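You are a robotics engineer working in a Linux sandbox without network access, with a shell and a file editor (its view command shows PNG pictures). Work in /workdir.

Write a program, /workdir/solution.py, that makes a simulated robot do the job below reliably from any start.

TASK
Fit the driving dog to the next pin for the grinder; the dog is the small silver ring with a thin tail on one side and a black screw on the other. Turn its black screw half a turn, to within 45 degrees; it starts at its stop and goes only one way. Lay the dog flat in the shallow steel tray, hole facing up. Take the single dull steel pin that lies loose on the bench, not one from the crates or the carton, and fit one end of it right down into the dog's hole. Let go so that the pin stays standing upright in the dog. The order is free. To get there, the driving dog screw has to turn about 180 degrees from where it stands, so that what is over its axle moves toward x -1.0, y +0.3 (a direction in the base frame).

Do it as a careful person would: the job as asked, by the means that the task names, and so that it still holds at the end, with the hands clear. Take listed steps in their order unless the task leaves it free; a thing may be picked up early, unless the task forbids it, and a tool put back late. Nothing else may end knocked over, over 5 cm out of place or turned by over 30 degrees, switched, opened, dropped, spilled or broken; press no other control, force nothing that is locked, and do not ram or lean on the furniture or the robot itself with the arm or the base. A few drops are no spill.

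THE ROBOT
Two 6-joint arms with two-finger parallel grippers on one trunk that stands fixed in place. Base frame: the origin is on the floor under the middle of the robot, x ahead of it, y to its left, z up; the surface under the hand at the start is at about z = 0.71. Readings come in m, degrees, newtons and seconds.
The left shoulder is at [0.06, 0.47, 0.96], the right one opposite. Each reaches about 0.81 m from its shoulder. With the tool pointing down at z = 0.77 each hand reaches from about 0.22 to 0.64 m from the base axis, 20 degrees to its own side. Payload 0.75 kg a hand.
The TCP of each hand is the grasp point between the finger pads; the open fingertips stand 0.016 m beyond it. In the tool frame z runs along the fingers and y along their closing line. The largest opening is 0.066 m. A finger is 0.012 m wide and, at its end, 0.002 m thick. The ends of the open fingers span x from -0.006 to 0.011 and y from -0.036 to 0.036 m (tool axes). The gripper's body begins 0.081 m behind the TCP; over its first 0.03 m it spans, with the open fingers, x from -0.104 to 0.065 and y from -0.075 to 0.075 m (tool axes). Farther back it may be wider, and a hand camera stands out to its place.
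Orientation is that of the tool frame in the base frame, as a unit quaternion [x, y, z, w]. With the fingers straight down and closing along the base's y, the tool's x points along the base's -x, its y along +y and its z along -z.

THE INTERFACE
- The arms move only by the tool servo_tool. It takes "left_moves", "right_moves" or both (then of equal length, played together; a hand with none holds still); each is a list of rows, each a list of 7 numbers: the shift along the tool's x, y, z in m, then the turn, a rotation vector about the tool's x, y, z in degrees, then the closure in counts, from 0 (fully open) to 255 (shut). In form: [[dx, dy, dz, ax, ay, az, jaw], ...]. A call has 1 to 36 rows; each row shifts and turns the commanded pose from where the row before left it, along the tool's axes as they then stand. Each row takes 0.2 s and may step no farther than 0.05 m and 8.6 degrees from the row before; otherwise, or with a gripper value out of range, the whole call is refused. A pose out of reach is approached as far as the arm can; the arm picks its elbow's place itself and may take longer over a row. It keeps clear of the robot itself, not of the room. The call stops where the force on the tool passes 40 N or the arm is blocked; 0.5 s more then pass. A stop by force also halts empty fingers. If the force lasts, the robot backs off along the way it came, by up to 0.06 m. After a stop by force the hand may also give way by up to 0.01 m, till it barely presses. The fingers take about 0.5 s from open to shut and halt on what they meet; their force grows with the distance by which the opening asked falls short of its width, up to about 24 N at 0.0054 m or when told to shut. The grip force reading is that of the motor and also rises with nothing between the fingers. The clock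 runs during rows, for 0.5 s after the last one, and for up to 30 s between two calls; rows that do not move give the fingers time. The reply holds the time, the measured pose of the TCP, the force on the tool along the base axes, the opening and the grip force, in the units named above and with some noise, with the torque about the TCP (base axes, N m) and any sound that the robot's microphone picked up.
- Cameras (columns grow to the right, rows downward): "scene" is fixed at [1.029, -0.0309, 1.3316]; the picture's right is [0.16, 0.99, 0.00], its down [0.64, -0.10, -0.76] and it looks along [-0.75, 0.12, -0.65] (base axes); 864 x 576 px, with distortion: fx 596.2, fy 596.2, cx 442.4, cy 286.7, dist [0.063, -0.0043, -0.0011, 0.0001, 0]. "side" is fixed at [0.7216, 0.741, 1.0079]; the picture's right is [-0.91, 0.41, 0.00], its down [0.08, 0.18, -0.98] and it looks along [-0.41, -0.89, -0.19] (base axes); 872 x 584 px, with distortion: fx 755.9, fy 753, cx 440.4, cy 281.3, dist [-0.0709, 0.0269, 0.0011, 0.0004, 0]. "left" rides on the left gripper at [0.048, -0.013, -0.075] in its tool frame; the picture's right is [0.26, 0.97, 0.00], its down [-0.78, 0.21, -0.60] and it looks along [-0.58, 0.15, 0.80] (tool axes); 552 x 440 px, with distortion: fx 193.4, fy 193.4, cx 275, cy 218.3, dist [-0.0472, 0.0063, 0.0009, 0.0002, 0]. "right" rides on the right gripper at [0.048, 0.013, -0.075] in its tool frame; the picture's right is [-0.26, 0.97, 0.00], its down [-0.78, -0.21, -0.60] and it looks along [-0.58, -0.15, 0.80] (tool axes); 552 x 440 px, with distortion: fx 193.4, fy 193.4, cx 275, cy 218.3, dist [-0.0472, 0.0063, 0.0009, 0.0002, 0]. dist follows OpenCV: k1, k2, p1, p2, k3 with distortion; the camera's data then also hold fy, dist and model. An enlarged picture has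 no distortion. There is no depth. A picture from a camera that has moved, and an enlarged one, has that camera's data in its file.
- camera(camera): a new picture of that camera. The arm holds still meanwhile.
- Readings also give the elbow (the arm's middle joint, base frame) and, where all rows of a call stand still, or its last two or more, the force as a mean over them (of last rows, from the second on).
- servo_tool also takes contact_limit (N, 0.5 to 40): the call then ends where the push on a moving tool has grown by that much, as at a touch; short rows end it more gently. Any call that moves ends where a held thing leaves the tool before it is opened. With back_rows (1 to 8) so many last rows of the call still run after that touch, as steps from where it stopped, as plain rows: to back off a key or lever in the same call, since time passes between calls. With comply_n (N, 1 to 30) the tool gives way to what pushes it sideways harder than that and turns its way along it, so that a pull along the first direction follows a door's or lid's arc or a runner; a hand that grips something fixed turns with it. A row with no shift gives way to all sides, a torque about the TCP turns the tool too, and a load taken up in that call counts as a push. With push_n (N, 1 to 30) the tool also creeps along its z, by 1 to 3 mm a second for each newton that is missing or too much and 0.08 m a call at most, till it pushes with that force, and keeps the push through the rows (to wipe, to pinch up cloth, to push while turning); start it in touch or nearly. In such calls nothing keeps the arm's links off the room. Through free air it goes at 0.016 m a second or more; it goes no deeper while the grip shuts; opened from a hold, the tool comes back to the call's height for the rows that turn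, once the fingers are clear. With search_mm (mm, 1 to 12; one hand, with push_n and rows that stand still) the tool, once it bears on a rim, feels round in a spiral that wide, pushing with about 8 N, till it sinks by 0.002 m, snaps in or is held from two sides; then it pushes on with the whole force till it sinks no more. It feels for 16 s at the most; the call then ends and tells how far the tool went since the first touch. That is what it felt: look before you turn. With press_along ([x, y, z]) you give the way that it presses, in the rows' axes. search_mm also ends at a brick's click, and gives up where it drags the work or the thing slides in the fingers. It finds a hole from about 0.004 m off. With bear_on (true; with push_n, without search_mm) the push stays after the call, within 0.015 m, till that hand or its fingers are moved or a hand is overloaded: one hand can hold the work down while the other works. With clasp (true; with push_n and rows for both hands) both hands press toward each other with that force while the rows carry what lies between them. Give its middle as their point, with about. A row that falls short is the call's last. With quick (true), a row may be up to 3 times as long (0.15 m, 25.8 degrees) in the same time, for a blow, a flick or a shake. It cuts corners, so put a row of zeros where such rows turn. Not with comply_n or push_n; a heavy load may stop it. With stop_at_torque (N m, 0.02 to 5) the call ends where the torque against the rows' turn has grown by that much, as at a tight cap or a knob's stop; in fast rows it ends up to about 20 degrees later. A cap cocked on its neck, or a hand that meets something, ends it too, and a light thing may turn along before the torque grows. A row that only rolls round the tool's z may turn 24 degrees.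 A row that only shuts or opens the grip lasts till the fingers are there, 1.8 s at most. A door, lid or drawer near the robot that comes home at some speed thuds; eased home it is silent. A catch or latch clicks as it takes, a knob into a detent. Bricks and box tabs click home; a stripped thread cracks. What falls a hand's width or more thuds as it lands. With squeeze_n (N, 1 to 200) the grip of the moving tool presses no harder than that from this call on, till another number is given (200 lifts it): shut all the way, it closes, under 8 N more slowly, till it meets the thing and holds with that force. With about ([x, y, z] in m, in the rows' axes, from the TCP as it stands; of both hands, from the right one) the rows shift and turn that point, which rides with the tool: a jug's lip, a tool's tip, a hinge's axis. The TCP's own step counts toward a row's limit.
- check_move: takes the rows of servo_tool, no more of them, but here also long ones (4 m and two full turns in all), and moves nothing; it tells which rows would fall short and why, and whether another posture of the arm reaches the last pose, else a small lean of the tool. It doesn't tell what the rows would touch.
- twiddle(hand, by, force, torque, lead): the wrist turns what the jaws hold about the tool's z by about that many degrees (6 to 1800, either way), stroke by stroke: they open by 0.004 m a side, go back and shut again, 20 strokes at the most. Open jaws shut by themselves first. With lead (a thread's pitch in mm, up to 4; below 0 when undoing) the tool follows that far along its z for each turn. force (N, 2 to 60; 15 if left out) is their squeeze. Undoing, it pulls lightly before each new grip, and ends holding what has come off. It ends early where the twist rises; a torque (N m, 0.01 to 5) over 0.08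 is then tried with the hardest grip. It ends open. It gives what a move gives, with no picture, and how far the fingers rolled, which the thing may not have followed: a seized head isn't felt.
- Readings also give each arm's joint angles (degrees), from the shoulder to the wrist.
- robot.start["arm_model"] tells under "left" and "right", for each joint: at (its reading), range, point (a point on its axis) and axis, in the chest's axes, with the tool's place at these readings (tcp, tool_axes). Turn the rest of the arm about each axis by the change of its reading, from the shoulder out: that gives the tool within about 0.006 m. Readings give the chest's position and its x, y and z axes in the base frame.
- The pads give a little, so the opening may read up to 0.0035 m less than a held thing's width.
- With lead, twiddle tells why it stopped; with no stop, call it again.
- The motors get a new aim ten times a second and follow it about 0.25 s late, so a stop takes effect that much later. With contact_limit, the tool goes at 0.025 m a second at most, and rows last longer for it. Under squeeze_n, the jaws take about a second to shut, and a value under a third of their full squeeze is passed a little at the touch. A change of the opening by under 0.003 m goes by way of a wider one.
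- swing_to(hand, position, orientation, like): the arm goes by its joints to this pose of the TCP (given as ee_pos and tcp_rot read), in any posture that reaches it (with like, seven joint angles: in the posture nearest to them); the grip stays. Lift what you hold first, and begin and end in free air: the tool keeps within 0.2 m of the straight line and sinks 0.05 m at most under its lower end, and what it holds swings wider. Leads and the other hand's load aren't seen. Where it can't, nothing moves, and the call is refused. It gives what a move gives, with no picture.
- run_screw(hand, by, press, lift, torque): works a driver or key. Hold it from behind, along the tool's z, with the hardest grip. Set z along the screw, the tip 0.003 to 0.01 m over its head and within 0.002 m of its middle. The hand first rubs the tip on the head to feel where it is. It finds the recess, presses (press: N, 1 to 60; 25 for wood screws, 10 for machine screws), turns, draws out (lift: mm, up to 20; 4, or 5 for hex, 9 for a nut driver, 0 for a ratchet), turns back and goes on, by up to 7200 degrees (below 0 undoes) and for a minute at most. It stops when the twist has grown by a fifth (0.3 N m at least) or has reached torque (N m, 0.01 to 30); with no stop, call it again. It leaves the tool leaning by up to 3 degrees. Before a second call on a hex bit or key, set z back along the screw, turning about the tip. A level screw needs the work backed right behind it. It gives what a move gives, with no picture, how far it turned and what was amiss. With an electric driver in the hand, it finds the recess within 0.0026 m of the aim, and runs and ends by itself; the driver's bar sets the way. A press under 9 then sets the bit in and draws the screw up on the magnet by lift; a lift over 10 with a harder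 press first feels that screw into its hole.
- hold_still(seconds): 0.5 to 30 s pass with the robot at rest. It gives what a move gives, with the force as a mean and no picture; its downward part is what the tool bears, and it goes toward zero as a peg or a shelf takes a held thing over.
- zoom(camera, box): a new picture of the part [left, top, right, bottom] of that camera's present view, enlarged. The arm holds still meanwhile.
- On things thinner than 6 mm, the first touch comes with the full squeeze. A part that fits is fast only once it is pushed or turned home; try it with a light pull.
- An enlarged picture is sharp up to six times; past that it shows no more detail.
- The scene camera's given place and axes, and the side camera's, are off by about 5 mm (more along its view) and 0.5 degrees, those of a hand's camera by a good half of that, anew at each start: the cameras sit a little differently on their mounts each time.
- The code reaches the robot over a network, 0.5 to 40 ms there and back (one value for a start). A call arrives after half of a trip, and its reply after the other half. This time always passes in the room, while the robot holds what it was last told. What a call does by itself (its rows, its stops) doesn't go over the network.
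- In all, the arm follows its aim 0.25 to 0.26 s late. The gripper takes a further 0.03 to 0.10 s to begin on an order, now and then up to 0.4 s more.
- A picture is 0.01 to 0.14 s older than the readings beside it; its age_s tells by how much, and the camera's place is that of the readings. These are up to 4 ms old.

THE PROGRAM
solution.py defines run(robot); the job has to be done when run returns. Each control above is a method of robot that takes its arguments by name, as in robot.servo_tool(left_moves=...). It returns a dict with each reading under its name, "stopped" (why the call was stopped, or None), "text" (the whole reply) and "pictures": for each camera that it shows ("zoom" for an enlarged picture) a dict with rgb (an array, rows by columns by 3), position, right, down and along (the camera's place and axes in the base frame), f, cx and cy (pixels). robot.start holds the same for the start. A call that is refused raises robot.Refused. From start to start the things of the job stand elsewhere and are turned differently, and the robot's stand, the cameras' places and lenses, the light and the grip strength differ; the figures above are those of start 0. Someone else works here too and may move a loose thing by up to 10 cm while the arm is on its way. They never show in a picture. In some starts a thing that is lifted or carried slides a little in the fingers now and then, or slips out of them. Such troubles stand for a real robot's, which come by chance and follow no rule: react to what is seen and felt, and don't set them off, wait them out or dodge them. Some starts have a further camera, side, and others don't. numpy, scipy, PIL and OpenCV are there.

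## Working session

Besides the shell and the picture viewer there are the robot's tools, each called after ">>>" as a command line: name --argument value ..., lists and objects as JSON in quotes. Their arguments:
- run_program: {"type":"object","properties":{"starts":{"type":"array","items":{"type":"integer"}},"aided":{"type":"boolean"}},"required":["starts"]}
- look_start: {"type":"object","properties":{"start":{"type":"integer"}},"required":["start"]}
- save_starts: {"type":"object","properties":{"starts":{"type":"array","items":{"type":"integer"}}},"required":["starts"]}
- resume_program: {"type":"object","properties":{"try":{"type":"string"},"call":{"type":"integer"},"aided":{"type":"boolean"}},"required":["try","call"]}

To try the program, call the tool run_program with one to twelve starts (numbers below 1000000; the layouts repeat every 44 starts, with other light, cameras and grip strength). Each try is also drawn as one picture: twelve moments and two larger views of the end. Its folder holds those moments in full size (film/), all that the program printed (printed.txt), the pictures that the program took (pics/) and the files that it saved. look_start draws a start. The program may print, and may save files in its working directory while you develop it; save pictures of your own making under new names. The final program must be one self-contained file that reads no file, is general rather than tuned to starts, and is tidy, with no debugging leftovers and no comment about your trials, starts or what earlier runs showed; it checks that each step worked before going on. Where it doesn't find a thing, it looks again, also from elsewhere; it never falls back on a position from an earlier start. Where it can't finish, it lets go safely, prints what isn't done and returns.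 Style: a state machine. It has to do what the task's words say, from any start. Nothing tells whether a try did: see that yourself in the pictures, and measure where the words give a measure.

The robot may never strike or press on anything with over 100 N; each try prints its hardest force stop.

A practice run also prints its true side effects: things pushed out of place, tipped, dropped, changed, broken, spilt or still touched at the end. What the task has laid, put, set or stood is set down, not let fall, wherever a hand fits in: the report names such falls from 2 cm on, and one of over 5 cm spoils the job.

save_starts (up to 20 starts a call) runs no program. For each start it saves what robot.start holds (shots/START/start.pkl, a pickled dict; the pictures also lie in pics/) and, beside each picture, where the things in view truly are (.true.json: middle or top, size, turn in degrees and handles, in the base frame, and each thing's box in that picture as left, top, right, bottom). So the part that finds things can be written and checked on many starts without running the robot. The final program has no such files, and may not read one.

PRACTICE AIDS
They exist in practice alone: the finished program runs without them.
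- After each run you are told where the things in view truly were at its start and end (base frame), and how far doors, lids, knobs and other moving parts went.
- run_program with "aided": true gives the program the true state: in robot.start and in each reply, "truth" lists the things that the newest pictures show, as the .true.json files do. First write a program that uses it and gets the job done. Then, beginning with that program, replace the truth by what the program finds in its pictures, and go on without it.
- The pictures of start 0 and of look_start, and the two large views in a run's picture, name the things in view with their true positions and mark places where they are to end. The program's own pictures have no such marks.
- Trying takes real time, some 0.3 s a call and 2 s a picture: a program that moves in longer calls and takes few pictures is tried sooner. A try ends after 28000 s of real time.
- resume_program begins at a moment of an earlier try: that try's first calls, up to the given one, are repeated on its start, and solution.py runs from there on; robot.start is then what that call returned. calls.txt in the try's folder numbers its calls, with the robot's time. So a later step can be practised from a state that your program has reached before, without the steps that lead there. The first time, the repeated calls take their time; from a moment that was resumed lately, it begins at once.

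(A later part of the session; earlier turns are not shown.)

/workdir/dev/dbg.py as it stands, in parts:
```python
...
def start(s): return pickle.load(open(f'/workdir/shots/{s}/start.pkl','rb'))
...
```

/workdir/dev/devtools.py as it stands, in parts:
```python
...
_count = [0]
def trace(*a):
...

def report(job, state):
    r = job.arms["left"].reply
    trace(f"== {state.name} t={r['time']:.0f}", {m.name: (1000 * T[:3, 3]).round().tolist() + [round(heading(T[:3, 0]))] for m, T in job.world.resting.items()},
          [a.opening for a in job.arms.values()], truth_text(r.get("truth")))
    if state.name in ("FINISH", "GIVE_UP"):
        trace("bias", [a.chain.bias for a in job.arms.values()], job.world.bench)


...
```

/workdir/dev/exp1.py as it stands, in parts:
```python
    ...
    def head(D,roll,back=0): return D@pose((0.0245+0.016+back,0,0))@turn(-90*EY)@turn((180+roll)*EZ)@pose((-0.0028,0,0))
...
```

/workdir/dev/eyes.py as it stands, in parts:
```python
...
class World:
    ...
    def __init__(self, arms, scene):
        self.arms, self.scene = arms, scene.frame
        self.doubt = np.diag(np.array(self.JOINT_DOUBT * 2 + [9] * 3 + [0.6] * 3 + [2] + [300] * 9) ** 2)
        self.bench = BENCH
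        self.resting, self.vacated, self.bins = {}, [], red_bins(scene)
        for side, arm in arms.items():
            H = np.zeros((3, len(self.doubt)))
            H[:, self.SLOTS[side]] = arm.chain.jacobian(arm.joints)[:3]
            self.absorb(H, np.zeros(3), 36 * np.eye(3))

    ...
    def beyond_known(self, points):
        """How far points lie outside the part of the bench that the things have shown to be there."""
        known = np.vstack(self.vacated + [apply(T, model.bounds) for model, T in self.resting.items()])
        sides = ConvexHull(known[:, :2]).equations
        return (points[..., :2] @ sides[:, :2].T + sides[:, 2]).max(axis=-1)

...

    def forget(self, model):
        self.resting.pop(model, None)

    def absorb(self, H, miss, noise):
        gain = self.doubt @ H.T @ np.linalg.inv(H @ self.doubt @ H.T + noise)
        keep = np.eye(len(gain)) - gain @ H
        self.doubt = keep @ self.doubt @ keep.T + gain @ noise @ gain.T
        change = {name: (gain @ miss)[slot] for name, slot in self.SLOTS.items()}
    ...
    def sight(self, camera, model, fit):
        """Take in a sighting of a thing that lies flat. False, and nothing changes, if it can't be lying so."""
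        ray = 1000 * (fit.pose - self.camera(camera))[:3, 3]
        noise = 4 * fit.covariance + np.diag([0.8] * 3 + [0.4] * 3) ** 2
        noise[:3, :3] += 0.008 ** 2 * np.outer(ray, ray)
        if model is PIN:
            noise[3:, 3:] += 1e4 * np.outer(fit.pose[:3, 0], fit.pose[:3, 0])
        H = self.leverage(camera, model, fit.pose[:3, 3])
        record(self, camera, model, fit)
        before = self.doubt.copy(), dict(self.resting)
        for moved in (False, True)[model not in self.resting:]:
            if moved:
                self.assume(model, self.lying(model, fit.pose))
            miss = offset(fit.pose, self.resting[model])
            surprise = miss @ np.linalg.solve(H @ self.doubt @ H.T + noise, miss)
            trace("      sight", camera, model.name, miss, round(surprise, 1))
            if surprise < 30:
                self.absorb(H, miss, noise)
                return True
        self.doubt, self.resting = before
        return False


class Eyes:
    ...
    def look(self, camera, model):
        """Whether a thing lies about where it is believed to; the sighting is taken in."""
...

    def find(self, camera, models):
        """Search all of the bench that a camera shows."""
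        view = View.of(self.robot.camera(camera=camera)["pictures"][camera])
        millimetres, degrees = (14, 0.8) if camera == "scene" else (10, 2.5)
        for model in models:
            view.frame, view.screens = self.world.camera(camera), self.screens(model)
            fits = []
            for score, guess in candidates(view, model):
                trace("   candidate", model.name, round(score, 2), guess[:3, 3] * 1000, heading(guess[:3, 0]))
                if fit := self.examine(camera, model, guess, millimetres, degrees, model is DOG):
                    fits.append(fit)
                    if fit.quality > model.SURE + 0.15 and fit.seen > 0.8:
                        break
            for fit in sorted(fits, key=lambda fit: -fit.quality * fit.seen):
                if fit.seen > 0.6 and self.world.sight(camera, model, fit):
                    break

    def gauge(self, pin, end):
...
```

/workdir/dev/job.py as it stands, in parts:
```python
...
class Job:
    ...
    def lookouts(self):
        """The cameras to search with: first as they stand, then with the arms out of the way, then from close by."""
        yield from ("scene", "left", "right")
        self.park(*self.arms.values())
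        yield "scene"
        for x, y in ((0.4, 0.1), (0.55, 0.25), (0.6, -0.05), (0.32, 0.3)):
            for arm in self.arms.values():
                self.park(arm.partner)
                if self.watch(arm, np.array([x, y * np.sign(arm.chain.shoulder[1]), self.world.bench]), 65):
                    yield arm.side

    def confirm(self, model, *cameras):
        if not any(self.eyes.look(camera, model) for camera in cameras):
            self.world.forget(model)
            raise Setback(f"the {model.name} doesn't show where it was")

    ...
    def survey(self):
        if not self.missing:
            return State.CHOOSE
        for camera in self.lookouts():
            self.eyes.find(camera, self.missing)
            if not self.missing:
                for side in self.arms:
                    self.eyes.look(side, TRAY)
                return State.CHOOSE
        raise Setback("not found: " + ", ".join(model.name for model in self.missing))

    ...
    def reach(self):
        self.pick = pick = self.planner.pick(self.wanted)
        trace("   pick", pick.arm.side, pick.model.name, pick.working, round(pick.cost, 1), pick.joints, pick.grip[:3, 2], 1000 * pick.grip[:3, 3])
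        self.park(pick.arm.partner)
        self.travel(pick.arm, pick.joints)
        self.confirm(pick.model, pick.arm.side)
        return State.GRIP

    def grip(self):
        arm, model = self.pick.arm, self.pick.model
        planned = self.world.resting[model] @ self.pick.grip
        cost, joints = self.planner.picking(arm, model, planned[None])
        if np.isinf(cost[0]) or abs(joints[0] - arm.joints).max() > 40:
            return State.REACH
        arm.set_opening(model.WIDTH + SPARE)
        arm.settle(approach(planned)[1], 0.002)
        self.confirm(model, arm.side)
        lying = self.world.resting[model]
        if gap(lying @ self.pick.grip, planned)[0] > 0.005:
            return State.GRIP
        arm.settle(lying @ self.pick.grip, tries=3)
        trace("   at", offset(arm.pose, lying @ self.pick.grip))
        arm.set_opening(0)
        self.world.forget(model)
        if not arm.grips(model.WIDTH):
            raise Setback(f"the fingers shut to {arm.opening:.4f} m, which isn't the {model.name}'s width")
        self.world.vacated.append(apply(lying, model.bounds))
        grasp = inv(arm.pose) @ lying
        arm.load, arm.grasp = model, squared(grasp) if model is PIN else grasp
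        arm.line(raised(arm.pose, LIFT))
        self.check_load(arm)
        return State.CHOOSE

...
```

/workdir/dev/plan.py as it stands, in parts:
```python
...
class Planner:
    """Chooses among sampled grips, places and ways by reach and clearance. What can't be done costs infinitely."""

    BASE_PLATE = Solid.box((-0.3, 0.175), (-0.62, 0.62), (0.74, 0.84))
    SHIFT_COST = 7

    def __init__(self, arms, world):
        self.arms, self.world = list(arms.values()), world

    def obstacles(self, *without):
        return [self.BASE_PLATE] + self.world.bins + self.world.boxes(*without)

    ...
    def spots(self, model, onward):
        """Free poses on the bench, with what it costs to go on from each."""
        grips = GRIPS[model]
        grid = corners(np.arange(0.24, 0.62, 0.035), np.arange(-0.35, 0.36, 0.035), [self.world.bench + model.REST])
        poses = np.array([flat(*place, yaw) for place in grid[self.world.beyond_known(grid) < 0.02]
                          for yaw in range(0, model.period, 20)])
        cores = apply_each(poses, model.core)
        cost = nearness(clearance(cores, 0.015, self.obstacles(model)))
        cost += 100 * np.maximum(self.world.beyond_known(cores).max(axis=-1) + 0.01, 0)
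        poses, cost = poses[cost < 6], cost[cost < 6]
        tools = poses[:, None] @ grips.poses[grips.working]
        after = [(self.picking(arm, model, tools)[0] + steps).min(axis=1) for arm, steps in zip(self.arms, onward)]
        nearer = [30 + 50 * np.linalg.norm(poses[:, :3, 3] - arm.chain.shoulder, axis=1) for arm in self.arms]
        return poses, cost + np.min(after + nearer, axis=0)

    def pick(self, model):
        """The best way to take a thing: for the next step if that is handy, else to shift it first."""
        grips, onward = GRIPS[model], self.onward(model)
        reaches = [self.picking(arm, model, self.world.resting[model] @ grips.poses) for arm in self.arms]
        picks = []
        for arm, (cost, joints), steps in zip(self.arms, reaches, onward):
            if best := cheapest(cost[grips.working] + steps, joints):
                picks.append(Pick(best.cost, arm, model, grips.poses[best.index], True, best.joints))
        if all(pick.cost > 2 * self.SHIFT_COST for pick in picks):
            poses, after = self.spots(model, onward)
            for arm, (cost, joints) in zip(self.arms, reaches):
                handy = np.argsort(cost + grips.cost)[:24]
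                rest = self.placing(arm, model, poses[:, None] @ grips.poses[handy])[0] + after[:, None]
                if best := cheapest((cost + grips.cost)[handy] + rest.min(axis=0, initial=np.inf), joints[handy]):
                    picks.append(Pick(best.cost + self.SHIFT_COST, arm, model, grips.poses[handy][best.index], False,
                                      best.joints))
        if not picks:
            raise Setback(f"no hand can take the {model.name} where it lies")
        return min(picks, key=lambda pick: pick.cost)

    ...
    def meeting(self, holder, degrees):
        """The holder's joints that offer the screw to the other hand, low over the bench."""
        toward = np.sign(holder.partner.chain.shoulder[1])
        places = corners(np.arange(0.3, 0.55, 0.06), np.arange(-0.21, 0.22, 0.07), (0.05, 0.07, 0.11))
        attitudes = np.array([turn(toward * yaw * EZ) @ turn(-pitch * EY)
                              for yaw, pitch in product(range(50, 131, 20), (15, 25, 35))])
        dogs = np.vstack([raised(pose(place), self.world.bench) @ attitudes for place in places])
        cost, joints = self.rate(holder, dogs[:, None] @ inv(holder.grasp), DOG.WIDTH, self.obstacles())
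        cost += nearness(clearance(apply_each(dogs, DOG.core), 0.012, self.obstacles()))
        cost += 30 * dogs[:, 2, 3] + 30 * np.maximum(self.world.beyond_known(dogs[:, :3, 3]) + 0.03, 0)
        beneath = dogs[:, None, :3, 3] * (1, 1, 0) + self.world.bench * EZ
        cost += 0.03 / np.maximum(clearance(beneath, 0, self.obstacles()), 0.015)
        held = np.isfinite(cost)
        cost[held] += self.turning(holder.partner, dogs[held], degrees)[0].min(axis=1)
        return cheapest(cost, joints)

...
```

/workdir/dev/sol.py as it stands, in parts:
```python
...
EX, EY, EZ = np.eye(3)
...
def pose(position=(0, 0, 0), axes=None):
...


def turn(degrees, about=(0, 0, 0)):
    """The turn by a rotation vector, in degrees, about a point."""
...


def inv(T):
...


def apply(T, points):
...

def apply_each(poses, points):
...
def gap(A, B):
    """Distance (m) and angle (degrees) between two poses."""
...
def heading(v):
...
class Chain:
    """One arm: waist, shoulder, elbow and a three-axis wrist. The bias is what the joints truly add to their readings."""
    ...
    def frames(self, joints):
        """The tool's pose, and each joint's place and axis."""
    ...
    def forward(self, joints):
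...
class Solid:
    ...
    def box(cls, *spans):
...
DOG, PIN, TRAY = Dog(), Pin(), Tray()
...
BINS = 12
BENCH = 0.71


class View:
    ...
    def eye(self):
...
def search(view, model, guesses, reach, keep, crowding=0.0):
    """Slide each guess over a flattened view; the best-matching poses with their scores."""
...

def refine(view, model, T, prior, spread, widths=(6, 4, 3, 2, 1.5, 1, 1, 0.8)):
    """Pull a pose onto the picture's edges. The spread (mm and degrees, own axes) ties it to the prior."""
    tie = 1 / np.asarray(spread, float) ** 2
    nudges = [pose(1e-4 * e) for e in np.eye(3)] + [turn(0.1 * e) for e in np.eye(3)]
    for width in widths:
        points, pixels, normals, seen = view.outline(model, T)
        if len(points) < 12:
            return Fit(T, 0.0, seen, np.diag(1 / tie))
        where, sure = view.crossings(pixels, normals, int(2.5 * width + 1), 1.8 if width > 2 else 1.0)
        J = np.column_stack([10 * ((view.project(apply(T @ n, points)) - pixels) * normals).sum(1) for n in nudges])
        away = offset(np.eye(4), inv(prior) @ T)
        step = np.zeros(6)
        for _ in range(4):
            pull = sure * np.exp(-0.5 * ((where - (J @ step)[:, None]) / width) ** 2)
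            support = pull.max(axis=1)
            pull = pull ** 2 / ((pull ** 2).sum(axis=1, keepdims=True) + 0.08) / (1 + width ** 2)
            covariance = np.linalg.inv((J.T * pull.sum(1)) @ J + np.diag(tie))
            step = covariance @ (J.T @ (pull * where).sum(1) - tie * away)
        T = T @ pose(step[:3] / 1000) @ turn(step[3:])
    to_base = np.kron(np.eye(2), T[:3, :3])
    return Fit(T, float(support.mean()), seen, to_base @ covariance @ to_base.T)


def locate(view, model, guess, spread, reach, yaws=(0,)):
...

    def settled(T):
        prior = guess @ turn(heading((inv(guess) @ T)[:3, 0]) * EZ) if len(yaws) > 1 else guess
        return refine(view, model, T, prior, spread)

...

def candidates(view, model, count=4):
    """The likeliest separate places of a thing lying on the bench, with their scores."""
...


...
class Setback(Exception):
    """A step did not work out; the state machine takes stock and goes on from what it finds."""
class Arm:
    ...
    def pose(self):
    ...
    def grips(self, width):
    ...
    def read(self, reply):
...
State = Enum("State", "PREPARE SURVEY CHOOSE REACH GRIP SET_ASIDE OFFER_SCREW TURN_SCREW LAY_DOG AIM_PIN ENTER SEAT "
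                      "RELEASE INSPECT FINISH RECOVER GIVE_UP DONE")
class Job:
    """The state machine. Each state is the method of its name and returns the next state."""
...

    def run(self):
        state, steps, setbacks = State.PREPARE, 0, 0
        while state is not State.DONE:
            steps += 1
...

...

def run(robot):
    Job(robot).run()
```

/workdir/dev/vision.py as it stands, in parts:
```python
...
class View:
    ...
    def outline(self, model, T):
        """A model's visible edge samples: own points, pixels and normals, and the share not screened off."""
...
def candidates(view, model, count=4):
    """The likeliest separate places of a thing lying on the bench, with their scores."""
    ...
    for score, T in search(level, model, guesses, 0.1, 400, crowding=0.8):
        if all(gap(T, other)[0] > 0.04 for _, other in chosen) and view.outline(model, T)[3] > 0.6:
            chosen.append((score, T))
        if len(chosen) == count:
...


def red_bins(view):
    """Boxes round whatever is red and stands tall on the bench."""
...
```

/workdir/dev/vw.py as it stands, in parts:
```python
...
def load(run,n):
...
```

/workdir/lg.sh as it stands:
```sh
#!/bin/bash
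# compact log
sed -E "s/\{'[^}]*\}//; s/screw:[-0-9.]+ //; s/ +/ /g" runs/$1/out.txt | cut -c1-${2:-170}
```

```bash
cd /workdir/dev; python3 - <<'E'
import re
s=open('vision.py').read()
a=s.index("    def settled(T):"); b=s.index("def candidates")
s=s[:a]+'''    def best_from(starts):
        priors = [guess @ turn(heading((inv(guess) @ T)[:3, 0]) * EZ) if len(yaws) > 1 else guess for T in starts]
        fits = [refine(view, model, T, prior, spread, widths) for T, prior in zip(starts, priors) for widths in (BROAD, NARROW)]
        return max(fits, key=lambda fit: fit.quality * fit.seen ** 0.2)

    T = best_from([guess] + [T for _, T in search(coarse, model, guesses, reach, 4)]).pose
    shaken = [T @ turn(sign * min(spread[k], 2) * np.eye(3)[k - 3]) for k in (4, 5) for sign in (-1, 1)]
    shaken += [pose(sign * 0.025 * (middle - view.eye)) @ T for sign in (-1, 0, 1)]
    shaken += [pose(T[:3, 3], guess[:3, :3])] + [T @ turn(180 * EZ)] * (len(yaws) > 1)
    return best_from(shaken)


'''+s[b:]
s=s.replace("def refine(view, model, T, prior, spread, widths=(6, 4, 3, 2, 1.5, 1, 1, 0.8)):","def refine(view, model, T, prior, spread, widths):")
s=s.replace("BENCH = 0.71\n","BENCH = 0.71\nBROAD, NARROW = (6, 4, 3, 2, 1.5, 1, 0.8), (2, 1.5, 1.2, 1, 0.8)\n")
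open('vision.py','w').write(s)

s=open('job.py').read()
s=s.replace('''        state, steps, setbacks = State.PREPARE, 0, 0
        while state''','''        steps, setbacks = 0, 0
        while state''').replace("    def run(self):\n","    def run(self, state=State.PREPARE):\n")
open('job.py','w').write(s)

s=open('devtools.py').read()
s=s.replace('''def report(job, state):
''','''_dev = dict(calls=0, robot=None, stop=None)


class _Counted:
    def __init__(self, robot):
        self._robot, self.start, self.Refused = robot, robot.start, robot.Refused

    def __getattr__(self, name):
        def call(**k):
            _dev["calls"] += 1
            return getattr(self._robot, name)(**k)
        return call


def _named():
    n = {k: v for k, v in globals().items() if isinstance(v, type) and v.__module__ == __name__ or k in ("DOG", "PIN", "TRAY", "Pick", "Fit", "Choice")}
    n.update(robot=_dev["robot"], Refused=_dev["robot"].Refused)
    return n


def _checkpoint(job, state):
    names = {id(v): k for k, v in _named().items()}
    class P(_pickle.Pickler):
        def persistent_id(self, o):
            return names.get(id(o))
    _os.makedirs("ck", exist_ok=True)
    for v in job.eyes.wide.values():
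        v.image, v.slopes = None, {}
    with open(f"ck/{_dev['calls']:04d}_{state.name}.pkl", "wb") as f:
        P(f).dump((job, state.name, _count[0], _dev["calls"]))


def _restore(data):
    import io
    names = _named()
    class U(_pickle.Unpickler):
        def persistent_load(self, k):
            return names[k]
    job, state, _count[0], _dev["calls"] = U(io.BytesIO(data)).load()
    return job, State[state]


def report(job, state):
    _checkpoint(job, state)
    if state.name == _dev["stop"]:
        raise StopIteration
''').replace('''trace(f"== {state.name} t={r['time']:.0f}"''','''trace(f"== {state.name} c={_dev['calls']} t={r['time']:.0f}"''')
open('devtools.py','w').write(s)
E
cat > build.py <<'E'
"""build.py [final] [stop=STATE] [ck=FILE] [exp=MODULE]"""
import sys,re,base64,zlib,ast
final='final' in sys.argv
opt=dict(a.split('=') for a in sys.argv[1:] if '=' in a)
mods=['geo','kin','shapes','vision']+([] if final else ['devtools'])+['arm','eyes','plan','job']+([opt['exp']] if 'exp' in opt else [])
out='';imports=set()
for m in mods:
    s=open(f'/workdir/dev/{m}.py').read()
    s=re.sub(r'^from \w+ import \*\n','',s,flags=re.M)
    if final:
        imports|=set(re.findall(r'^(?:from|import) .*$',s,flags=re.M))
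        s=re.sub(r'^(?:from|import) .*\n','',s,flags=re.M)
        s=re.sub(r'^ *(trace|show|report|record)\(.*\n','',s,flags=re.M)
        s=re.sub(r'^.*# dev\n','',s,flags=re.M)
    out+=s.strip('\n')+'\n\n\n'
if final:
    third=sorted((i for i in imports if re.search('cv2|numpy|scipy',i)),key=lambda i:(i[0]=='f',i))
    std=sorted(imports-set(third),key=lambda i:(i[0]=='f',i))
    out=open('/workdir/dev/head.txt').read()+'\n'+'\n'.join(std)+'\n\n'+'\n'.join(third)+'\n\n'+out
    ast.parse(out)
else:
    open('/workdir/dev/sol.py','w').write(out)
    out+='def run(robot):\n    _dev.update(robot=_Counted(robot), stop=%r)\n'%opt.get('stop')
    if 'ck' in opt:
        out+='    import base64, zlib\n    job, state = _restore(zlib.decompress(base64.b64decode(%r)))\n'%base64.b64encode(zlib.compress(open(opt['ck'],'rb').read()))
    else:
        out+='    job, state = Job(_dev["robot"]), State.PREPARE\n'
    out+='    with suppress(StopIteration):\n        '+('experiment(job, state)' if 'exp' in opt else 'job.run(state)')+'\n'
open('/workdir/solution.py','w').write(out.rstrip()+'\n')
E
cd /workdir; ./lg.sh 025_start0 150 | sed -n 1,30p;  python3 mont.py pics/a.png 3 520 $(ls runs/025_start0/v/*scene_pin.jpg | head -3)
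```

```text
== PREPARE t=0 {} [0.066, 0.066] dog:[0.337, 0.018, 0.717],y73.0,t0,0.71 pin:[0.289, -0.187, 0.716],y-151.0,t0,0.71
 [1] fingers q=0.79 seen=1.00 off [-0.7 -0.4 3.4 0.1 -0.1 -0.1]
 [2] fingers q=0.80 seen=1.00 off [-3.2 -0.3 2.6 0.1 0.1 -0.2]
== SURVEY t=0 {} [0.066, 0.066] dog:[0.337, 0.018, 0.717],y73.0,t0,0.71 pin:[0.289, -0.187, 0.716],y-151.0,t0,0.71
 candidate tray 0.71 [579.5 110. 735. ] 145.5
 [3] scene tray q=0.73 seen=1.00 off [-0.9 -1.2 -0.6 -0.1 0.3 -0.7]
 sight scene tray [ 0. 0. 0.64 0.07 -0.33 -0. ] 0.2
 candidate dog 0.51 [341.5 30. 717. ] 80.0
 [4] scene dog q=0.68 seen=1.00 off [ 1.9 0.3 1.8 -0.2 -0.2 -7.1]
 sight scene dog [ 0. 0. -1.84 0.2 0.2 -0. ] 0.2
 candidate pin 0.64 [ 286. -192.5 716. ] 28.5
 [5] scene pin q=0.51 seen=1.00 off [-20.4 -1.8 -21.2 0.4 -0.8 0.4]
 candidate pin 0.49 [151. 451. 716.] 0.0
 [6] scene pin q=0.62 seen=1.00 off [12.2 1.4 -2. -0. 0. 0. ]
 sight scene pin [ 0. 0. 2.02 0. -0.01 0. ] 0.0
 [7] left tray q=0.78 seen=0.48 off [-2.8 -2.5 20.5 -0.2 3.6 -1. ]
 sight left tray [ 2.79 2.47 -20.48 0.22 -3.63 0.95] 7.5
 [8] right tray q=0.77 seen=0.32 off [-16.5 22.8 -1.7 1.5 -0.7 0.9]
 sight right tray [ 16.48 -22.77 1.67 -1.49 0.69 -0.9 ] 3.3
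== CHOOSE t=0 [0.066, 0.066] dog:[0.337, 0.018, 0.717],y73.0,t0,0.71 pin:[0.289, -0.187, 0.716],y-151.0,t0,0.71
== REACH t=0 [0.066, 0.066] dog:[0.337, 0.018, 0.717],y73.0,t0,0.71 pin:[0.289, -0.187, 0.716],y-151.0,t0,0.71
 pick left dog True 5.9 [ 71.38 56.14 53.53 -25.92 83.88 120.67] [ 0.43 -0.25 -0.87] [-2.02 1.17 12.48]
 travel right [10. 5. 85. 0. 85. 0.] miss [ 0.27 0.54 -0.01 -0.11 -0.13 0.3 ]
 travel left [ 71.38 56.14 53.53 -25.92 83.88 120.67] miss [ 0.05 -0.49 0.44 0.13 -0.23 -0.07]
 [9] left dog q=0.67 seen=1.00 off [-2.6 1.5 -7.6 -0.7 -0.1 -0.5]
 sight left dog [ 2.63 -1.5 7.59 0.66 0.07 0.55] 2.1
== GRIP t=26 [0.066, 0.066] dog:[0.337, 0.018, 0.717],y73.0,t0,0.71 pin:[0.289, -0.187, 0.716],y-151.0,t0,0.71
 [10] left dog q=0.75 seen=1.00 off [-0.7 0.7 0.2 -0.3 -0.2 -0.2]
 sight left dog [ 0.71 -0.73 -0.2 0.34 0.23 0.22] 0.9
 at [-0.16 0.08 0.28 0.05 0.05 0.22]
```

View /workdir/pics/a.png

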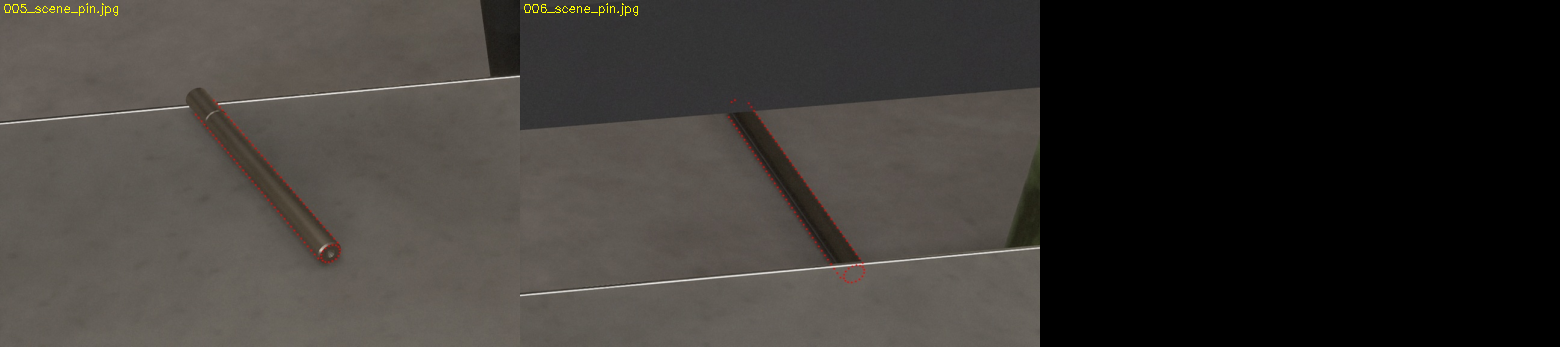

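```bash
cd /workdir/dev; cat > t13.py <<'E'
from vw import *
from scipy.optimize import least_squares
import re
S=[]
for f in sorted(glob.glob('/workdir/runs/025_*/sights.pkl')):
    n=int(re.search(r'start(\d+)',f)[1]); st=pickle.load(open(f'/workdir/shots/{n}/start.pkl','rb'))
    for side in ('left','right'):
        L=[s for s in pickle.load(open(f,'rb')) if s['camera']==side and s['truth'] is not None and s['q']>0.6 and s['seen']>0.7]
        if len(L)>3: S.append((n,side,Chain(st['arm_model'][side],np.array(st['chest position'])),L))
def res(ch,L,b,k):
    out=[]
    for s in L:
        ch.bias=np.zeros(6)
        T, places, axes = ch.frames(s['joints'])
        elbow, hand = (-np.cross(axes, p - places)[:, 2] for p in (places[2], apply(T, (-0.01, 0, -0.1))))
        sag = elbow * (0, 1.7, 0, 0, 0, 0) + hand * (0, 2.5, 0.8, 4, 0.8, 0)
        P=ch.forward(s['joints']+b+sag*k)@s['mount']@s['rel']; G=s['truth']
        if s['model']=='dog': G=G@pose((-0.0165,0,0));P=P@pose((-0.0165,0,0))
        d=1000*(P-G)[:3,3]; yaw=(heading(P[:3,0])-heading(G[:3,0])+90)%180-90
        w=1/(0.6+0.006*1000*np.linalg.norm(s['rel'][:3,3]))
        out.append(np.r_[d*w,yaw/0.5,np.degrees(P[2,0])/0.4,0 if s['model']=='pin' else np.degrees(P[2,1])/0.4])
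    return np.array(out)
for free in (0,1):
    def F(x): return np.concatenate([res(ch,L,x[6+6*i:12+6*i],x[:6]*free).ravel() for i,(n,side,ch,L) in enumerate(S)]+[x/3])
    r=least_squares(F,np.zeros(6+6*len(S)),loss='cauchy',f_scale=1.5,max_nfev=12);x=r.x
    print('k',x[:6],r.cost)
    for i,(n,side,ch,L) in enumerate(S):
        R=res(ch,L,x[6+6*i:12+6*i],x[:6]*free);print(n,side,len(L),x[6+6*i:12+6*i],np.median(abs(R),0),abs(R).max(0))
E
time python3 t13.py
```

```text
k [0. 0. 0. 0. 0. 0.] 67.71314415478483
14 left 6 [-0.72 -0.96  1.33  3.27 -2.2  -0.33] [0.27 0.33 0.64 0.74 0.47 0.76] [1.78 1.93 0.88 1.69 0.8  1.57]
23 left 5 [-0.68 -0.14  0.25  2.32  0.03 -3.35] [0.11 0.07 0.24 0.27 0.49 0.18] [0.54 0.16 0.33 1.45 0.74 0.34]
23 right 5 [ 0.78 -0.25  0.23 -1.88 -0.62 -2.24] [0.26 0.09 0.17 0.83 0.25 0.26] [0.45 0.17 0.53 1.88 0.58 0.84]
3 left 6 [ 0.44 -0.05  0.2  -2.05 -0.45 -1.07] [0.21 0.55 0.45 0.36 0.65 0.15] [0.41 1.07 0.94 1.03 1.38 0.91]
3 right 4 [ 0.31 -0.6   1.4  -0.02 -2.4  -0.85] [0.18 0.43 0.59 0.23 0.54 0.03] [0.29 1.52 1.74 0.35 1.07 0.35]
4 left 7 [-1.16 -0.42  0.55  2.82  0.14  0.04] [0.06 0.27 0.33 0.34 0.35 0.17] [0.44 0.66 0.97 1.   0.45 0.7 ]
40 right 8 [-0.56 -0.41  0.7   2.01 -1.05  0.1 ] [0.2  0.27 0.27 0.16 0.52 0.05] [0.78 1.04 0.59 1.74 0.74 0.25]
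7 left 5 [ 0.98 -0.55  0.25 -1.88 -0.71 -2.2 ] [0.34 0.12 0.59 0.31 0.17 0.24] [0.61 0.33 0.76 0.34 0.62 0.73]
7 right 7 [-0.36 -0.3   0.31  1.02 -0.1   2.97] [0.24 0.1  0.23 0.18 0.12 0.18] [0.45 0.49 0.68 0.76 0.45 0.53]
9 left 10 [ 0.43  0.2  -0.14 -2.    0.52 -0.66] [0.15 0.26 0.39 0.39 0.34 0.76] [0.57 1.05 0.7  0.85 0.92 2.09]
9 right 5 [-0.7  -0.53  0.9   3.43 -1.78  0.47] [0.55 1.13 1.52 0.96 1.16 0.  ] [1.76 3.74 4.89 2.59 9.66 0.42]
k [ 0.    0.23 -1.56  0.63  0.62  0.  ] 65.09237505735479
14 left 6 [-0.69 -1.28  1.56  3.28 -2.14 -0.3 ] [0.35 0.38 0.42 0.87 0.65 0.7 ] [1.37 1.9  0.7  1.7  0.97 1.31]
23 left 5 [-0.69 -0.55  0.59  2.39  0.05 -3.36] [0.14 0.09 0.26 0.25 0.52 0.18] [0.58 0.14 0.45 1.5  0.73 0.39]
23 right 5 [ 0.75 -0.62  0.5  -1.75 -0.52 -2.38] [0.28 0.21 0.18 0.93 0.28 0.21] [0.44 0.28 0.37 1.98 0.57 0.82]
3 left 6 [ 0.44 -0.41  0.39 -2.04 -0.3  -1.08] [0.39 0.39 0.34 0.26 0.59 0.22] [0.61 0.95 0.85 0.86 1.25 0.83]
3 right 4 [ 0.33 -1.    1.73 -0.08 -2.34 -0.8 ] [0.13 0.48 0.49 0.22 0.53 0.05] [0.26 1.56 1.63 0.25 0.97 0.42]
4 left 7 [-1.18 -0.83  0.91  2.95  0.17 -0.05] [0.06 0.27 0.13 0.32 0.25 0.34] [0.46 0.62 0.69 1.06 0.37 0.69]
40 right 8 [-0.54 -0.76  0.94  1.98 -1.    0.15] [0.19 0.31 0.22 0.11 0.52 0.09] [0.58 1.29 0.35 1.59 0.72 0.32]
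7 left 5 [ 0.99 -0.88  0.58 -1.9  -0.64 -2.19] [0.37 0.09 0.4  0.3  0.22 0.12] [0.65 0.37 0.58 0.35 0.57 0.9 ]
7 right 7 [-0.35 -0.71  0.64  0.97 -0.09  3.01] [0.14 0.15 0.33 0.17 0.19 0.21] [0.53 0.51 0.68 0.65 0.39 0.59]
9 left 10 [ 0.44 -0.24  0.2  -2.01  0.54 -0.62] [0.34 0.21 0.31 0.38 0.41 0.73] [0.68 1.13 0.77 0.92 0.78 2.34]
9 right 5 [-0.86 -1.    1.43  3.9  -1.81 -0.05] [0.65 1.53 1.55 0.77 1.24 0.  ] [1.92 3.35 5.02 2.41 9.15 0.26]
real	0m26.066s
user	0m28.153s
sys	0m0.084s
```

```bash
cd /workdir/dev; python3 - <<'E'
s=open('eyes.py').read()
s=s.replace('''self.resting, self.vacated, self.bins = {}, [], red_bins(scene)''','''self.resting, self.vacated, self.letdowns, self.bins = {}, [], [], red_bins(scene)''')
s=s.replace('''        known = np.vstack(self.vacated + [apply(T, model.bounds) for model, T in self.resting.items()])''',
'''        known = np.vstack([apply(T, 0.6 * model.bounds) for model, T in self.vacated + list(self.resting.items())])''')
s=s.replace('''    def forget(self, model):
        self.resting.pop(model, None)
''','''    def forget(self, model):
        """Give up a belief; what is found at the same place again counts for less."""
        self.letdowns.append((model, self.resting.pop(model)))

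    def distrust(self, model, T):
        return 0.1 * sum(other is model and gap(T, before)[0] < 0.03 for other, before in self.letdowns)
''')
s=s.replace('''        before = self.doubt.copy(), dict(self.resting)
        for moved in (False, True)[model not in self.resting:]:
''','''        before = self.doubt.copy(), dict(self.resting)
        self.doubt[self.SLOTS[camera], self.SLOTS[camera]] += 0.08 ** 2 * np.eye(6)
        for moved in [False] * (model in self.resting) + [True] * (fit.seen > 0.7):
''').replace("if surprise < 30:","if surprise < (16 if moved else 30):")
s=s.replace('''            fits = []
            for score, guess in candidates(view, model):
''','''            rated = []
            for score, guess in candidates(view, model):
''').replace('''                    fits.append(fit)
                    if fit.quality > model.SURE + 0.15 and fit.seen > 0.8:
                        break
            for fit in sorted(fits, key=lambda fit: -fit.quality * fit.seen):
                if fit.seen > 0.6 and self.world.sight(camera, model, fit):
                    break
''','''                    trust = fit.quality - model.SURE - self.world.distrust(model, fit.pose)
                    if trust > 0:
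                        rated.append((score + trust, fit))
                    if trust > 0.15 and fit.seen > 0.8:
                        break
            for _, fit in sorted(rated, key=lambda item: -item[0]):
                if self.world.sight(camera, model, fit):
                    break
''')
open('eyes.py','w').write(s)
s=open('vision.py').read()
s=s.replace('''        if all(gap(T, other)[0] > 0.04 for _, other in chosen) and view.outline(model, T)[3] > 0.6:
''','''        apart = all(gap(T, other)[0] > 0.04 for _, other in chosen)
        if apart and T[0, 3] > STAND_FRONT + 0.03 and view.outline(model, T)[3] > 0.6:
''').replace("BENCH = 0.71\n","BENCH, STAND_FRONT = 0.71, 0.175\n")
open('vision.py','w').write(s)
s=open('plan.py').read()
s=s.replace("Solid.box((-0.3, 0.175)","Solid.box((-0.3, STAND_FRONT)")
s=s.replace("self.world.beyond_known(grid) < 0.02]","self.world.beyond_known(grid) < 0.03]")
s=s.replace("cost += 100 * np.maximum(self.world.beyond_known(cores).max(axis=-1) + 0.01, 0)","cost += 100 * np.maximum(self.world.beyond_known(apply_each(poses, 0.6 * model.core)).max(axis=-1), 0)")
s=s.replace('''        if not picks:
            raise Setback(f"no hand can take the {model.name} where it lies")
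        return min(picks, key=lambda pick: pick.cost)''','''        return min(picks, key=lambda pick: pick.cost, default=None)''')
s=s.replace("self.world.beyond_known(dogs[:, :3, 3]) + 0.03","self.world.beyond_known(dogs[:, :3, 3]) + 0.015")
open('plan.py','w').write(s)
s=open('job.py').read()
s=s.replace('''        self.pick = pick = self.planner.pick(self.wanted)
''','''        self.pick = pick = self.planner.pick(self.wanted)
        if not pick:
            model = self.wanted
            self.world.forget(model)
            raise Setback(f"no hand can take the {model.name} where it lies")
''')
s=s.replace('''        self.world.forget(model)
        if not arm.grips(model.WIDTH):''','''        del self.world.resting[model]
        if not arm.grips(model.WIDTH):''').replace("self.world.vacated.append(apply(lying, model.bounds))","self.world.vacated.append((model, lying))")
s=s.replace('''                for side in self.arms:
                    self.eyes.look(side, TRAY)
''','''                for arm in self.arms.values():
                    if arm.aim is None:
                        self.eyes.look(arm.side, TRAY)
''')
open('job.py','w').write(s)
E
sed -i 's/\[True\] \* (fit.seen > 0.7)/[True] * bool(fit.seen > 0.7)/' eyes.py; cat tplan.py; python3 build.py stop=ENTER
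```

```text
import sys,time
from dbg import start,truth
import sol
from sol import *
cv2.setNumThreads(1)
class R:
    Refused=KeyError
def sim(s,rng=None):
    r=R(); r.start=start(s); J=Job(r); W=J.world; P=J.planner; t=truth(s)
    for m in (TRAY,DOG,PIN): W.assume(m,t[m.name],1)
    if rng is not None:
        m=(DOG,PIN)[rng.integers(2)]
        while True:
            a=rng.uniform(0,7);T=pose(rng.uniform(.03,.1)*np.array([np.cos(a),np.sin(a),0]))@t[m.name]@turn(rng.uniform(-30,30)*EZ)
            if clearance(apply(T,m.core),0.015,P.obstacles(m))>0 and T[0,3]>0.24: break
        W.assume(m,T,1)
    out=[f'{s:2d} bins{len(W.bins)}']+([f'{m.name}->{T[:2,3]}'] if rng is not None else [])
    def go(a,q):
        if abs(q-a.joints).max()>2:
            st=P.route(a,q); z=max(a.chain.forward(x)[2,3] for x in st)
            if a.load: out.append(f'[z{z-.71:.2f} dq{abs(q-a.joints).max():.0f}{"X" if q[4]*a.joints[4]<0 else ""}]')
            a.joints=q.copy()
    def park(a): go(a,Job.PARK)
    def setpose(a,T): a.joints=a.chain.follow(T,a.joints)
    def put(a,spot):
        park(a.partner); go(a,spot[1]); W.assume(a.load,spot[0],1); setpose(a,backed(spot[0]@inv(a.grasp),.08)); a.load=None
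    def aside(a):
        spot=P.put(a,*P.spots(a.load,P.onward(a.load)))
        if not spot: raise Setback('nospot')
        out.append(f'aside({spot[0][0,3]:.2f},{spot[0][1,3]:.2f},{heading(spot[0][:3,0]):.0f})'); put(a,spot)
    t0=time.time()
    try:
        for k in range(7):
            p=P.pick(J.wanted); a=p.arm; z=p.grip[:3,2]
            out.append(f'| {a.side[0]}:{p.model.name}{"" if p.working else "~"} c{p.cost:.1f} tilt{-np.degrees(np.arcsin(p.grip[2,0])):.0f} lean{np.degrees(np.arcsin(p.grip[2,1])):.0f}')
            park(a.partner); go(a,p.joints); L=W.resting[p.model]; W.forget(p.model); W.vacated.append(apply(L,p.model.bounds))
            a.load=p.model; a.grasp=inv(p.grip) if p.model is DOG else squared(inv(p.grip)); setpose(a,raised(L@p.grip,LIFT))
            if not p.working: aside(a); continue
            if p.model is DOG:
                if not J.screw_turned:
                    m=P.meeting(a,180)
                    if not m: out.append('NOMEET'); aside(a); continue
                    go(a,m.joints); c,j,ro=P.turning(a.partner,a.held[None],180); b=cheapest(c[0],j[0]); go(a.partner,b.joints)
                    out.append(f'meet({a.held[0,3]:.2f},{a.held[1,3]:.2f},{a.held[2,3]-.71:.2f},y{heading(a.held[:3,0]):.0f},p{np.degrees(np.arcsin(a.held[2,0])):.0f},r{ro[b.index]})c{b.cost:.1f}')
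                    for sh in (.25,.5,.75,1): setpose(a.partner,a.held@on_screw(ro[b.index]+180*sh,.05))
                    J.turned=180
                park(a.partner); b=P.put(a,*P.berths())
                if not b: out.append('NOBERTH'); aside(a); continue
                put(a,b); out.append('laid')
            else:
                c,j,be=P.inserting(a,W.hole[None],a.grasp[None]); b=cheapest(c[0,:,0],j[0,:,0]); go(a,b.joints)
                v=P.viewpoint(a.partner,W.hole,38); out.append(f'ins c{b.cost:.1f} a{b.index[0]*15-45}')
                if v:
                    go(a.partner,v.joints); d=W.hole-W.camera(a.partner.side)[:3,3]; out.append(f'view d{np.linalg.norm(d):.2f} az{wrap(heading(d)-be[0][b.index]):.0f}')
                else: out.append('NOVIEW')
                setpose(a,backed(raised(a.pose,-.044),.05)); a.load=None; W.assume(PIN,upright(W.hole-.014*EZ,0),0); park(a.partner); park(a)
                break
        else: out.append('LOOP')
    except Setback as e: out.append(f'FAIL {e}')
    print(*out,f'{time.time()-t0:.0f}s',flush=True)
if __name__=='__main__':
    for s in eval(sys.argv[1]): sim(s%44,np.random.default_rng(s) if s>=44 else None)
```

>>> run_program --starts '[40,0,9,4]' --aided true

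```text
start 40: the program ran to its end; ended at 212 s after 114 calls; force stops 0; side effects: blank is still touched; picture: runs/026_start40/film.png
truly, at the start (base frame, m): driving dog screw middle [0.273, -0.061, 0.717], turned to 0.0 degrees (shut 0.0, open 450.0); driving dog middle [0.23, -0.048, 0.717], turned -16.0 degrees; steel tray top [0.494, -0.067, 0.713], turned 6.0 degrees; unground steel pin middle [0.375, -0.222, 0.716], turned 180.0 degrees; driving dog bore top [0.246, -0.053, 0.71], turned -36.0 degrees; red reject bin middle [0.58, -0.44, 0.772], turned -90.0 degrees; steel tray middle [0.494, -0.067, 0.722], turned 6.0 degrees; index card middle [0.69, -0.21, 0.711], turned -90.0 degrees; rubber stamp middle [0.7, -0.07, 0.749], turned 90.0 degrees; ink pad middle [0.77, -0.37, 0.718], turned 180.0 degrees
truly, at the end (base frame, m): driving dog screw middle [0.502, -0.058, 0.721], turned to 178.6 degrees (shut 0.0, open 450.0); driving dog middle [0.46, -0.074, 0.721], turned 21.0 degrees; steel tray top [0.494, -0.067, 0.713], turned 5.0 degrees; unground steel pin middle [0.477, -0.067, 0.835], turned 95.0 degrees; driving dog bore top [0.475, -0.068, 0.714], turned 1.0 degrees; screw tip middle [0.484, -0.065, 0.721], slid to 0.0005 (shut 0.0, open 0.001); steel tray middle [0.494, -0.067, 0.722], turned 5.0 degrees; rubber stamp middle [0.7, -0.07, 0.749], turned 90.0 degrees; index card middle [0.69, -0.21, 0.711], turned -90.0 degrees; paint brush middle [0.81, -0.18, 0.718], turned -92.0 degrees; supplies drawer middle [0.365, 0.35, 0.607], slid to 0.0 (shut 0.0, open 0.3); red reject bin middle [0.58, -0.44, 0.772], turned -90.0 degrees; ink pad middle [0.77, -0.37, 0.718], turned 180.0 degrees
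truly, parts that move: driving dog screw turns from 0 (shut) to 450 (open) degrees: 0 at the start, 0 to 178.6 on the way, 178.6 at the end; tool drawer slides from 0 (shut) to 300 (open) mm: 0 at the start, 0 to 0 on the way, 0 at the end; supplies drawer slides from 0 (shut) to 300 (open) mm: 0 at the start, 0 to 0 on the way, 0 at the end; screw tip slides from 0 (shut) to 1 (open) mm: 0.5 at the start, 0.5 to 0.5 on the way, 0.5 at the end

start 0: the program ran to its end; ended at 187 s after 94 calls; force stops 0; side effects: blank is still touched; picture: runs/026_start0/film.png
truly, at the start (base frame, m): driving dog screw middle [0.35, 0.061, 0.717], turned to 0.0 degrees (shut 0.0, open 450.0); driving dog middle [0.337, 0.018, 0.717], turned 73.0 degrees; steel tray top [0.58, 0.113, 0.713], turned -35.0 degrees; unground steel pin middle [0.289, -0.187, 0.716], turned -151.0 degrees; driving dog bore top [0.342, 0.034, 0.71], turned 53.0 degrees; steel tray middle [0.58, 0.113, 0.722], turned -35.0 degrees; rubber stamp middle [0.75, -0.07, 0.749], turned 90.0 degrees; index card middle [0.74, -0.21, 0.711], turned -90.0 degrees; red reject bin middle [0.63, -0.44, 0.772], turned -90.0 degrees
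truly, at the end (base frame, m): driving dog screw middle [0.557, 0.092, 0.721], turned to 180.6 degrees (shut 0.0, open 450.0); driving dog middle [0.528, 0.126, 0.721], turned -50.0 degrees; steel tray top [0.58, 0.113, 0.713], turned -35.0 degrees; unground steel pin middle [0.539, 0.112, 0.832], turned 54.0 degrees; driving dog bore top [0.539, 0.114, 0.714], turned -70.0 degrees; steel tray middle [0.58, 0.113, 0.722], turned -35.0 degrees; rubber stamp middle [0.75, -0.07, 0.749], turned 90.0 degrees; comparator plunger middle [0.861, 0.13, 0.879], slid to -0.0 (shut 0.0, open 0.005); comparator arm middle [0.92, 0.13, 0.867], turned to 100.0 degrees (shut 0.0, open 100.0); index card middle [0.74, -0.21, 0.711], turned -90.0 degrees
truly, parts that move: driving dog screw turns from 0 (shut) to 450 (open) degrees: 0 at the start, 0 to 180.6 on the way, 180.6 at the end; screw tip slides from 0 (shut) to 1 (open) mm: 0.5 at the start, 0.5 to 0.5 on the way, 0.5 at the end; comparator plunger slides from 0 (shut) to 5 (open) mm: -0 at the start, -0 to -0 on the way, -0 at the end; comparator arm turns from 0 (shut) to 100 (open) degrees: 100 at the start, 100 to 100 on the way, 100 at the end

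start 9: the program ran to its end; ended at 232 s after 120 calls; force stops 0; side effects: blank is still touched; picture: runs/026_start9/film.png
truly, at the start (base frame, m): driving dog screw middle [0.402, 0.004, 0.717], turned to 0.0 degrees (shut 0.0, open 450.0); driving dog middle [0.443, 0.021, 0.717], turned -157.0 degrees; steel tray top [0.642, 0.212, 0.713], turned -136.0 degrees; unground steel pin middle [0.593, -0.116, 0.716], turned -75.0 degrees; driving dog bore top [0.428, 0.015, 0.71], turned -177.0 degrees; steel tray middle [0.642, 0.212, 0.722], turned -136.0 degrees; tool drawer middle [0.612, 0.046, 0.607], slid to 0.0 (shut 0.0, open 0.3); supplies drawer middle [0.259, 0.399, 0.607], slid to 0.0 (shut 0.0, open 0.3); rubber stamp middle [0.792, 0.339, 0.749], turned 135.0 degrees
truly, at the end (base frame, m): driving dog screw middle [0.616, 0.158, 0.721], turned to 181.7 degrees (shut 0.0, open 450.0); driving dog middle [0.616, 0.203, 0.721], turned -90.0 degrees; steel tray top [0.642, 0.212, 0.713], turned -136.0 degrees; unground steel pin middle [0.617, 0.187, 0.834], turned 156.0 degrees; driving dog bore top [0.616, 0.186, 0.714], turned -110.0 degrees; steel tray middle [0.642, 0.212, 0.722], turned -136.0 degrees; rubber stamp middle [0.792, 0.339, 0.749], turned 135.0 degrees; tool drawer middle [0.612, 0.046, 0.607], slid to 0.0 (shut 0.0, open 0.3); index card middle [0.884, 0.233, 0.711], turned -45.0 degrees; paint brush middle [0.948, 0.339, 0.718], turned -47.0 degrees; red reject bin middle [0.969, -0.007, 0.772], turned -45.0 degrees; comparator arm middle [0.771, 0.601, 0.867], turned to 100.0 degrees (shut 0.0, open 100.0); ink pad middle [1.053, 0.177, 0.718], turned -135.0 degrees
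truly, parts that move: driving dog screw turns from 0 (shut) to 450 (open) degrees: 0 at the start, 0 to 181.7 on the way, 181.7 at the end; tool drawer slides from 0 (shut) to 300 (open) mm: 0 at the start, 0 to 0 on the way, 0 at the end; supplies drawer slides from 0 (shut) to 300 (open) mm: 0 at the start, 0 to 0 on the way, 0 at the end; screw tip slides from 0 (shut) to 1 (open) mm: 0.5 at the start, 0.5 to 0.5 on the way, 0.5 at the end; comparator arm turns from 0 (shut) to 100 (open) degrees: 100 at the start, 100 to 100 on the way, 100 at the end

start 4: the program ran to its end; ended at 181 s after 94 calls; force stops 0; side effects: blank is still touched; picture: runs/026_start4/film.png
truly, at the start (base frame, m): driving dog screw middle [0.312, -0.046, 0.717], turned to 0.0 degrees (shut 0.0, open 450.0); driving dog middle [0.312, -0.002, 0.717], turned -89.0 degrees; steel tray top [0.556, -0.002, 0.713], turned -171.0 degrees; unground steel pin middle [0.368, -0.128, 0.716], turned -36.0 degrees; driving dog bore top [0.312, -0.018, 0.71], turned -109.0 degrees; red reject bin middle [0.63, -0.44, 0.772], turned -90.0 degrees; steel tray middle [0.556, -0.002, 0.722], turned -171.0 degrees; index card middle [0.74, -0.21, 0.711], turned -90.0 degrees; rubber stamp middle [0.75, -0.07, 0.749], turned 90.0 degrees; ink pad middle [0.82, -0.37, 0.718], turned 180.0 degrees
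truly, at the end (base frame, m): driving dog screw middle [0.58, -0.001, 0.721], turned to 181.0 degrees (shut 0.0, open 450.0); driving dog middle [0.542, 0.024, 0.721], turned -34.0 degrees; steel tray top [0.558, 0.001, 0.713], turned -171.0 degrees; unground steel pin middle [0.545, -0.012, 0.825], turned -86.0 degrees; driving dog bore top [0.556, 0.015, 0.714], turned -54.0 degrees; steel tray middle [0.558, 0.001, 0.722], turned -171.0 degrees; rubber stamp middle [0.75, -0.07, 0.749], turned 90.0 degrees; index card middle [0.74, -0.21, 0.711], turned -90.0 degrees; supplies drawer middle [0.415, 0.35, 0.607], slid to 0.0 (shut 0.0, open 0.3); comparator plunger middle [0.861, 0.13, 0.879], slid to -0.0 (shut 0.0, open 0.005); paint brush middle [0.86, -0.18, 0.718], turned -92.0 degrees; comparator arm middle [0.92, 0.13, 0.867], turned to 100.0 degrees (shut 0.0, open 100.0); red reject bin middle [0.63, -0.44, 0.772], turned -90.0 degrees
truly, parts that move: driving dog screw turns from 0 (shut) to 450 (open) degrees: 0 at the start, 0 to 181 on the way, 181 at the end; supplies drawer slides from 0 (shut) to 300 (open) mm: 0 at the start, 0 to 0 on the way, 0 at the end; screw tip slides from 0 (shut) to 1 (open) mm: 0.5 at the start, 0.5 to 0.5 on the way, 0.5 at the end; comparator plunger slides from 0 (shut) to 5 (open) mm: -0 at the start, -0 to -0 on the way, -0 at the end; comparator arm turns from 0 (shut) to 100 (open) degrees: 100 at the start, 100 to 100 on the way, 100 at the end
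```

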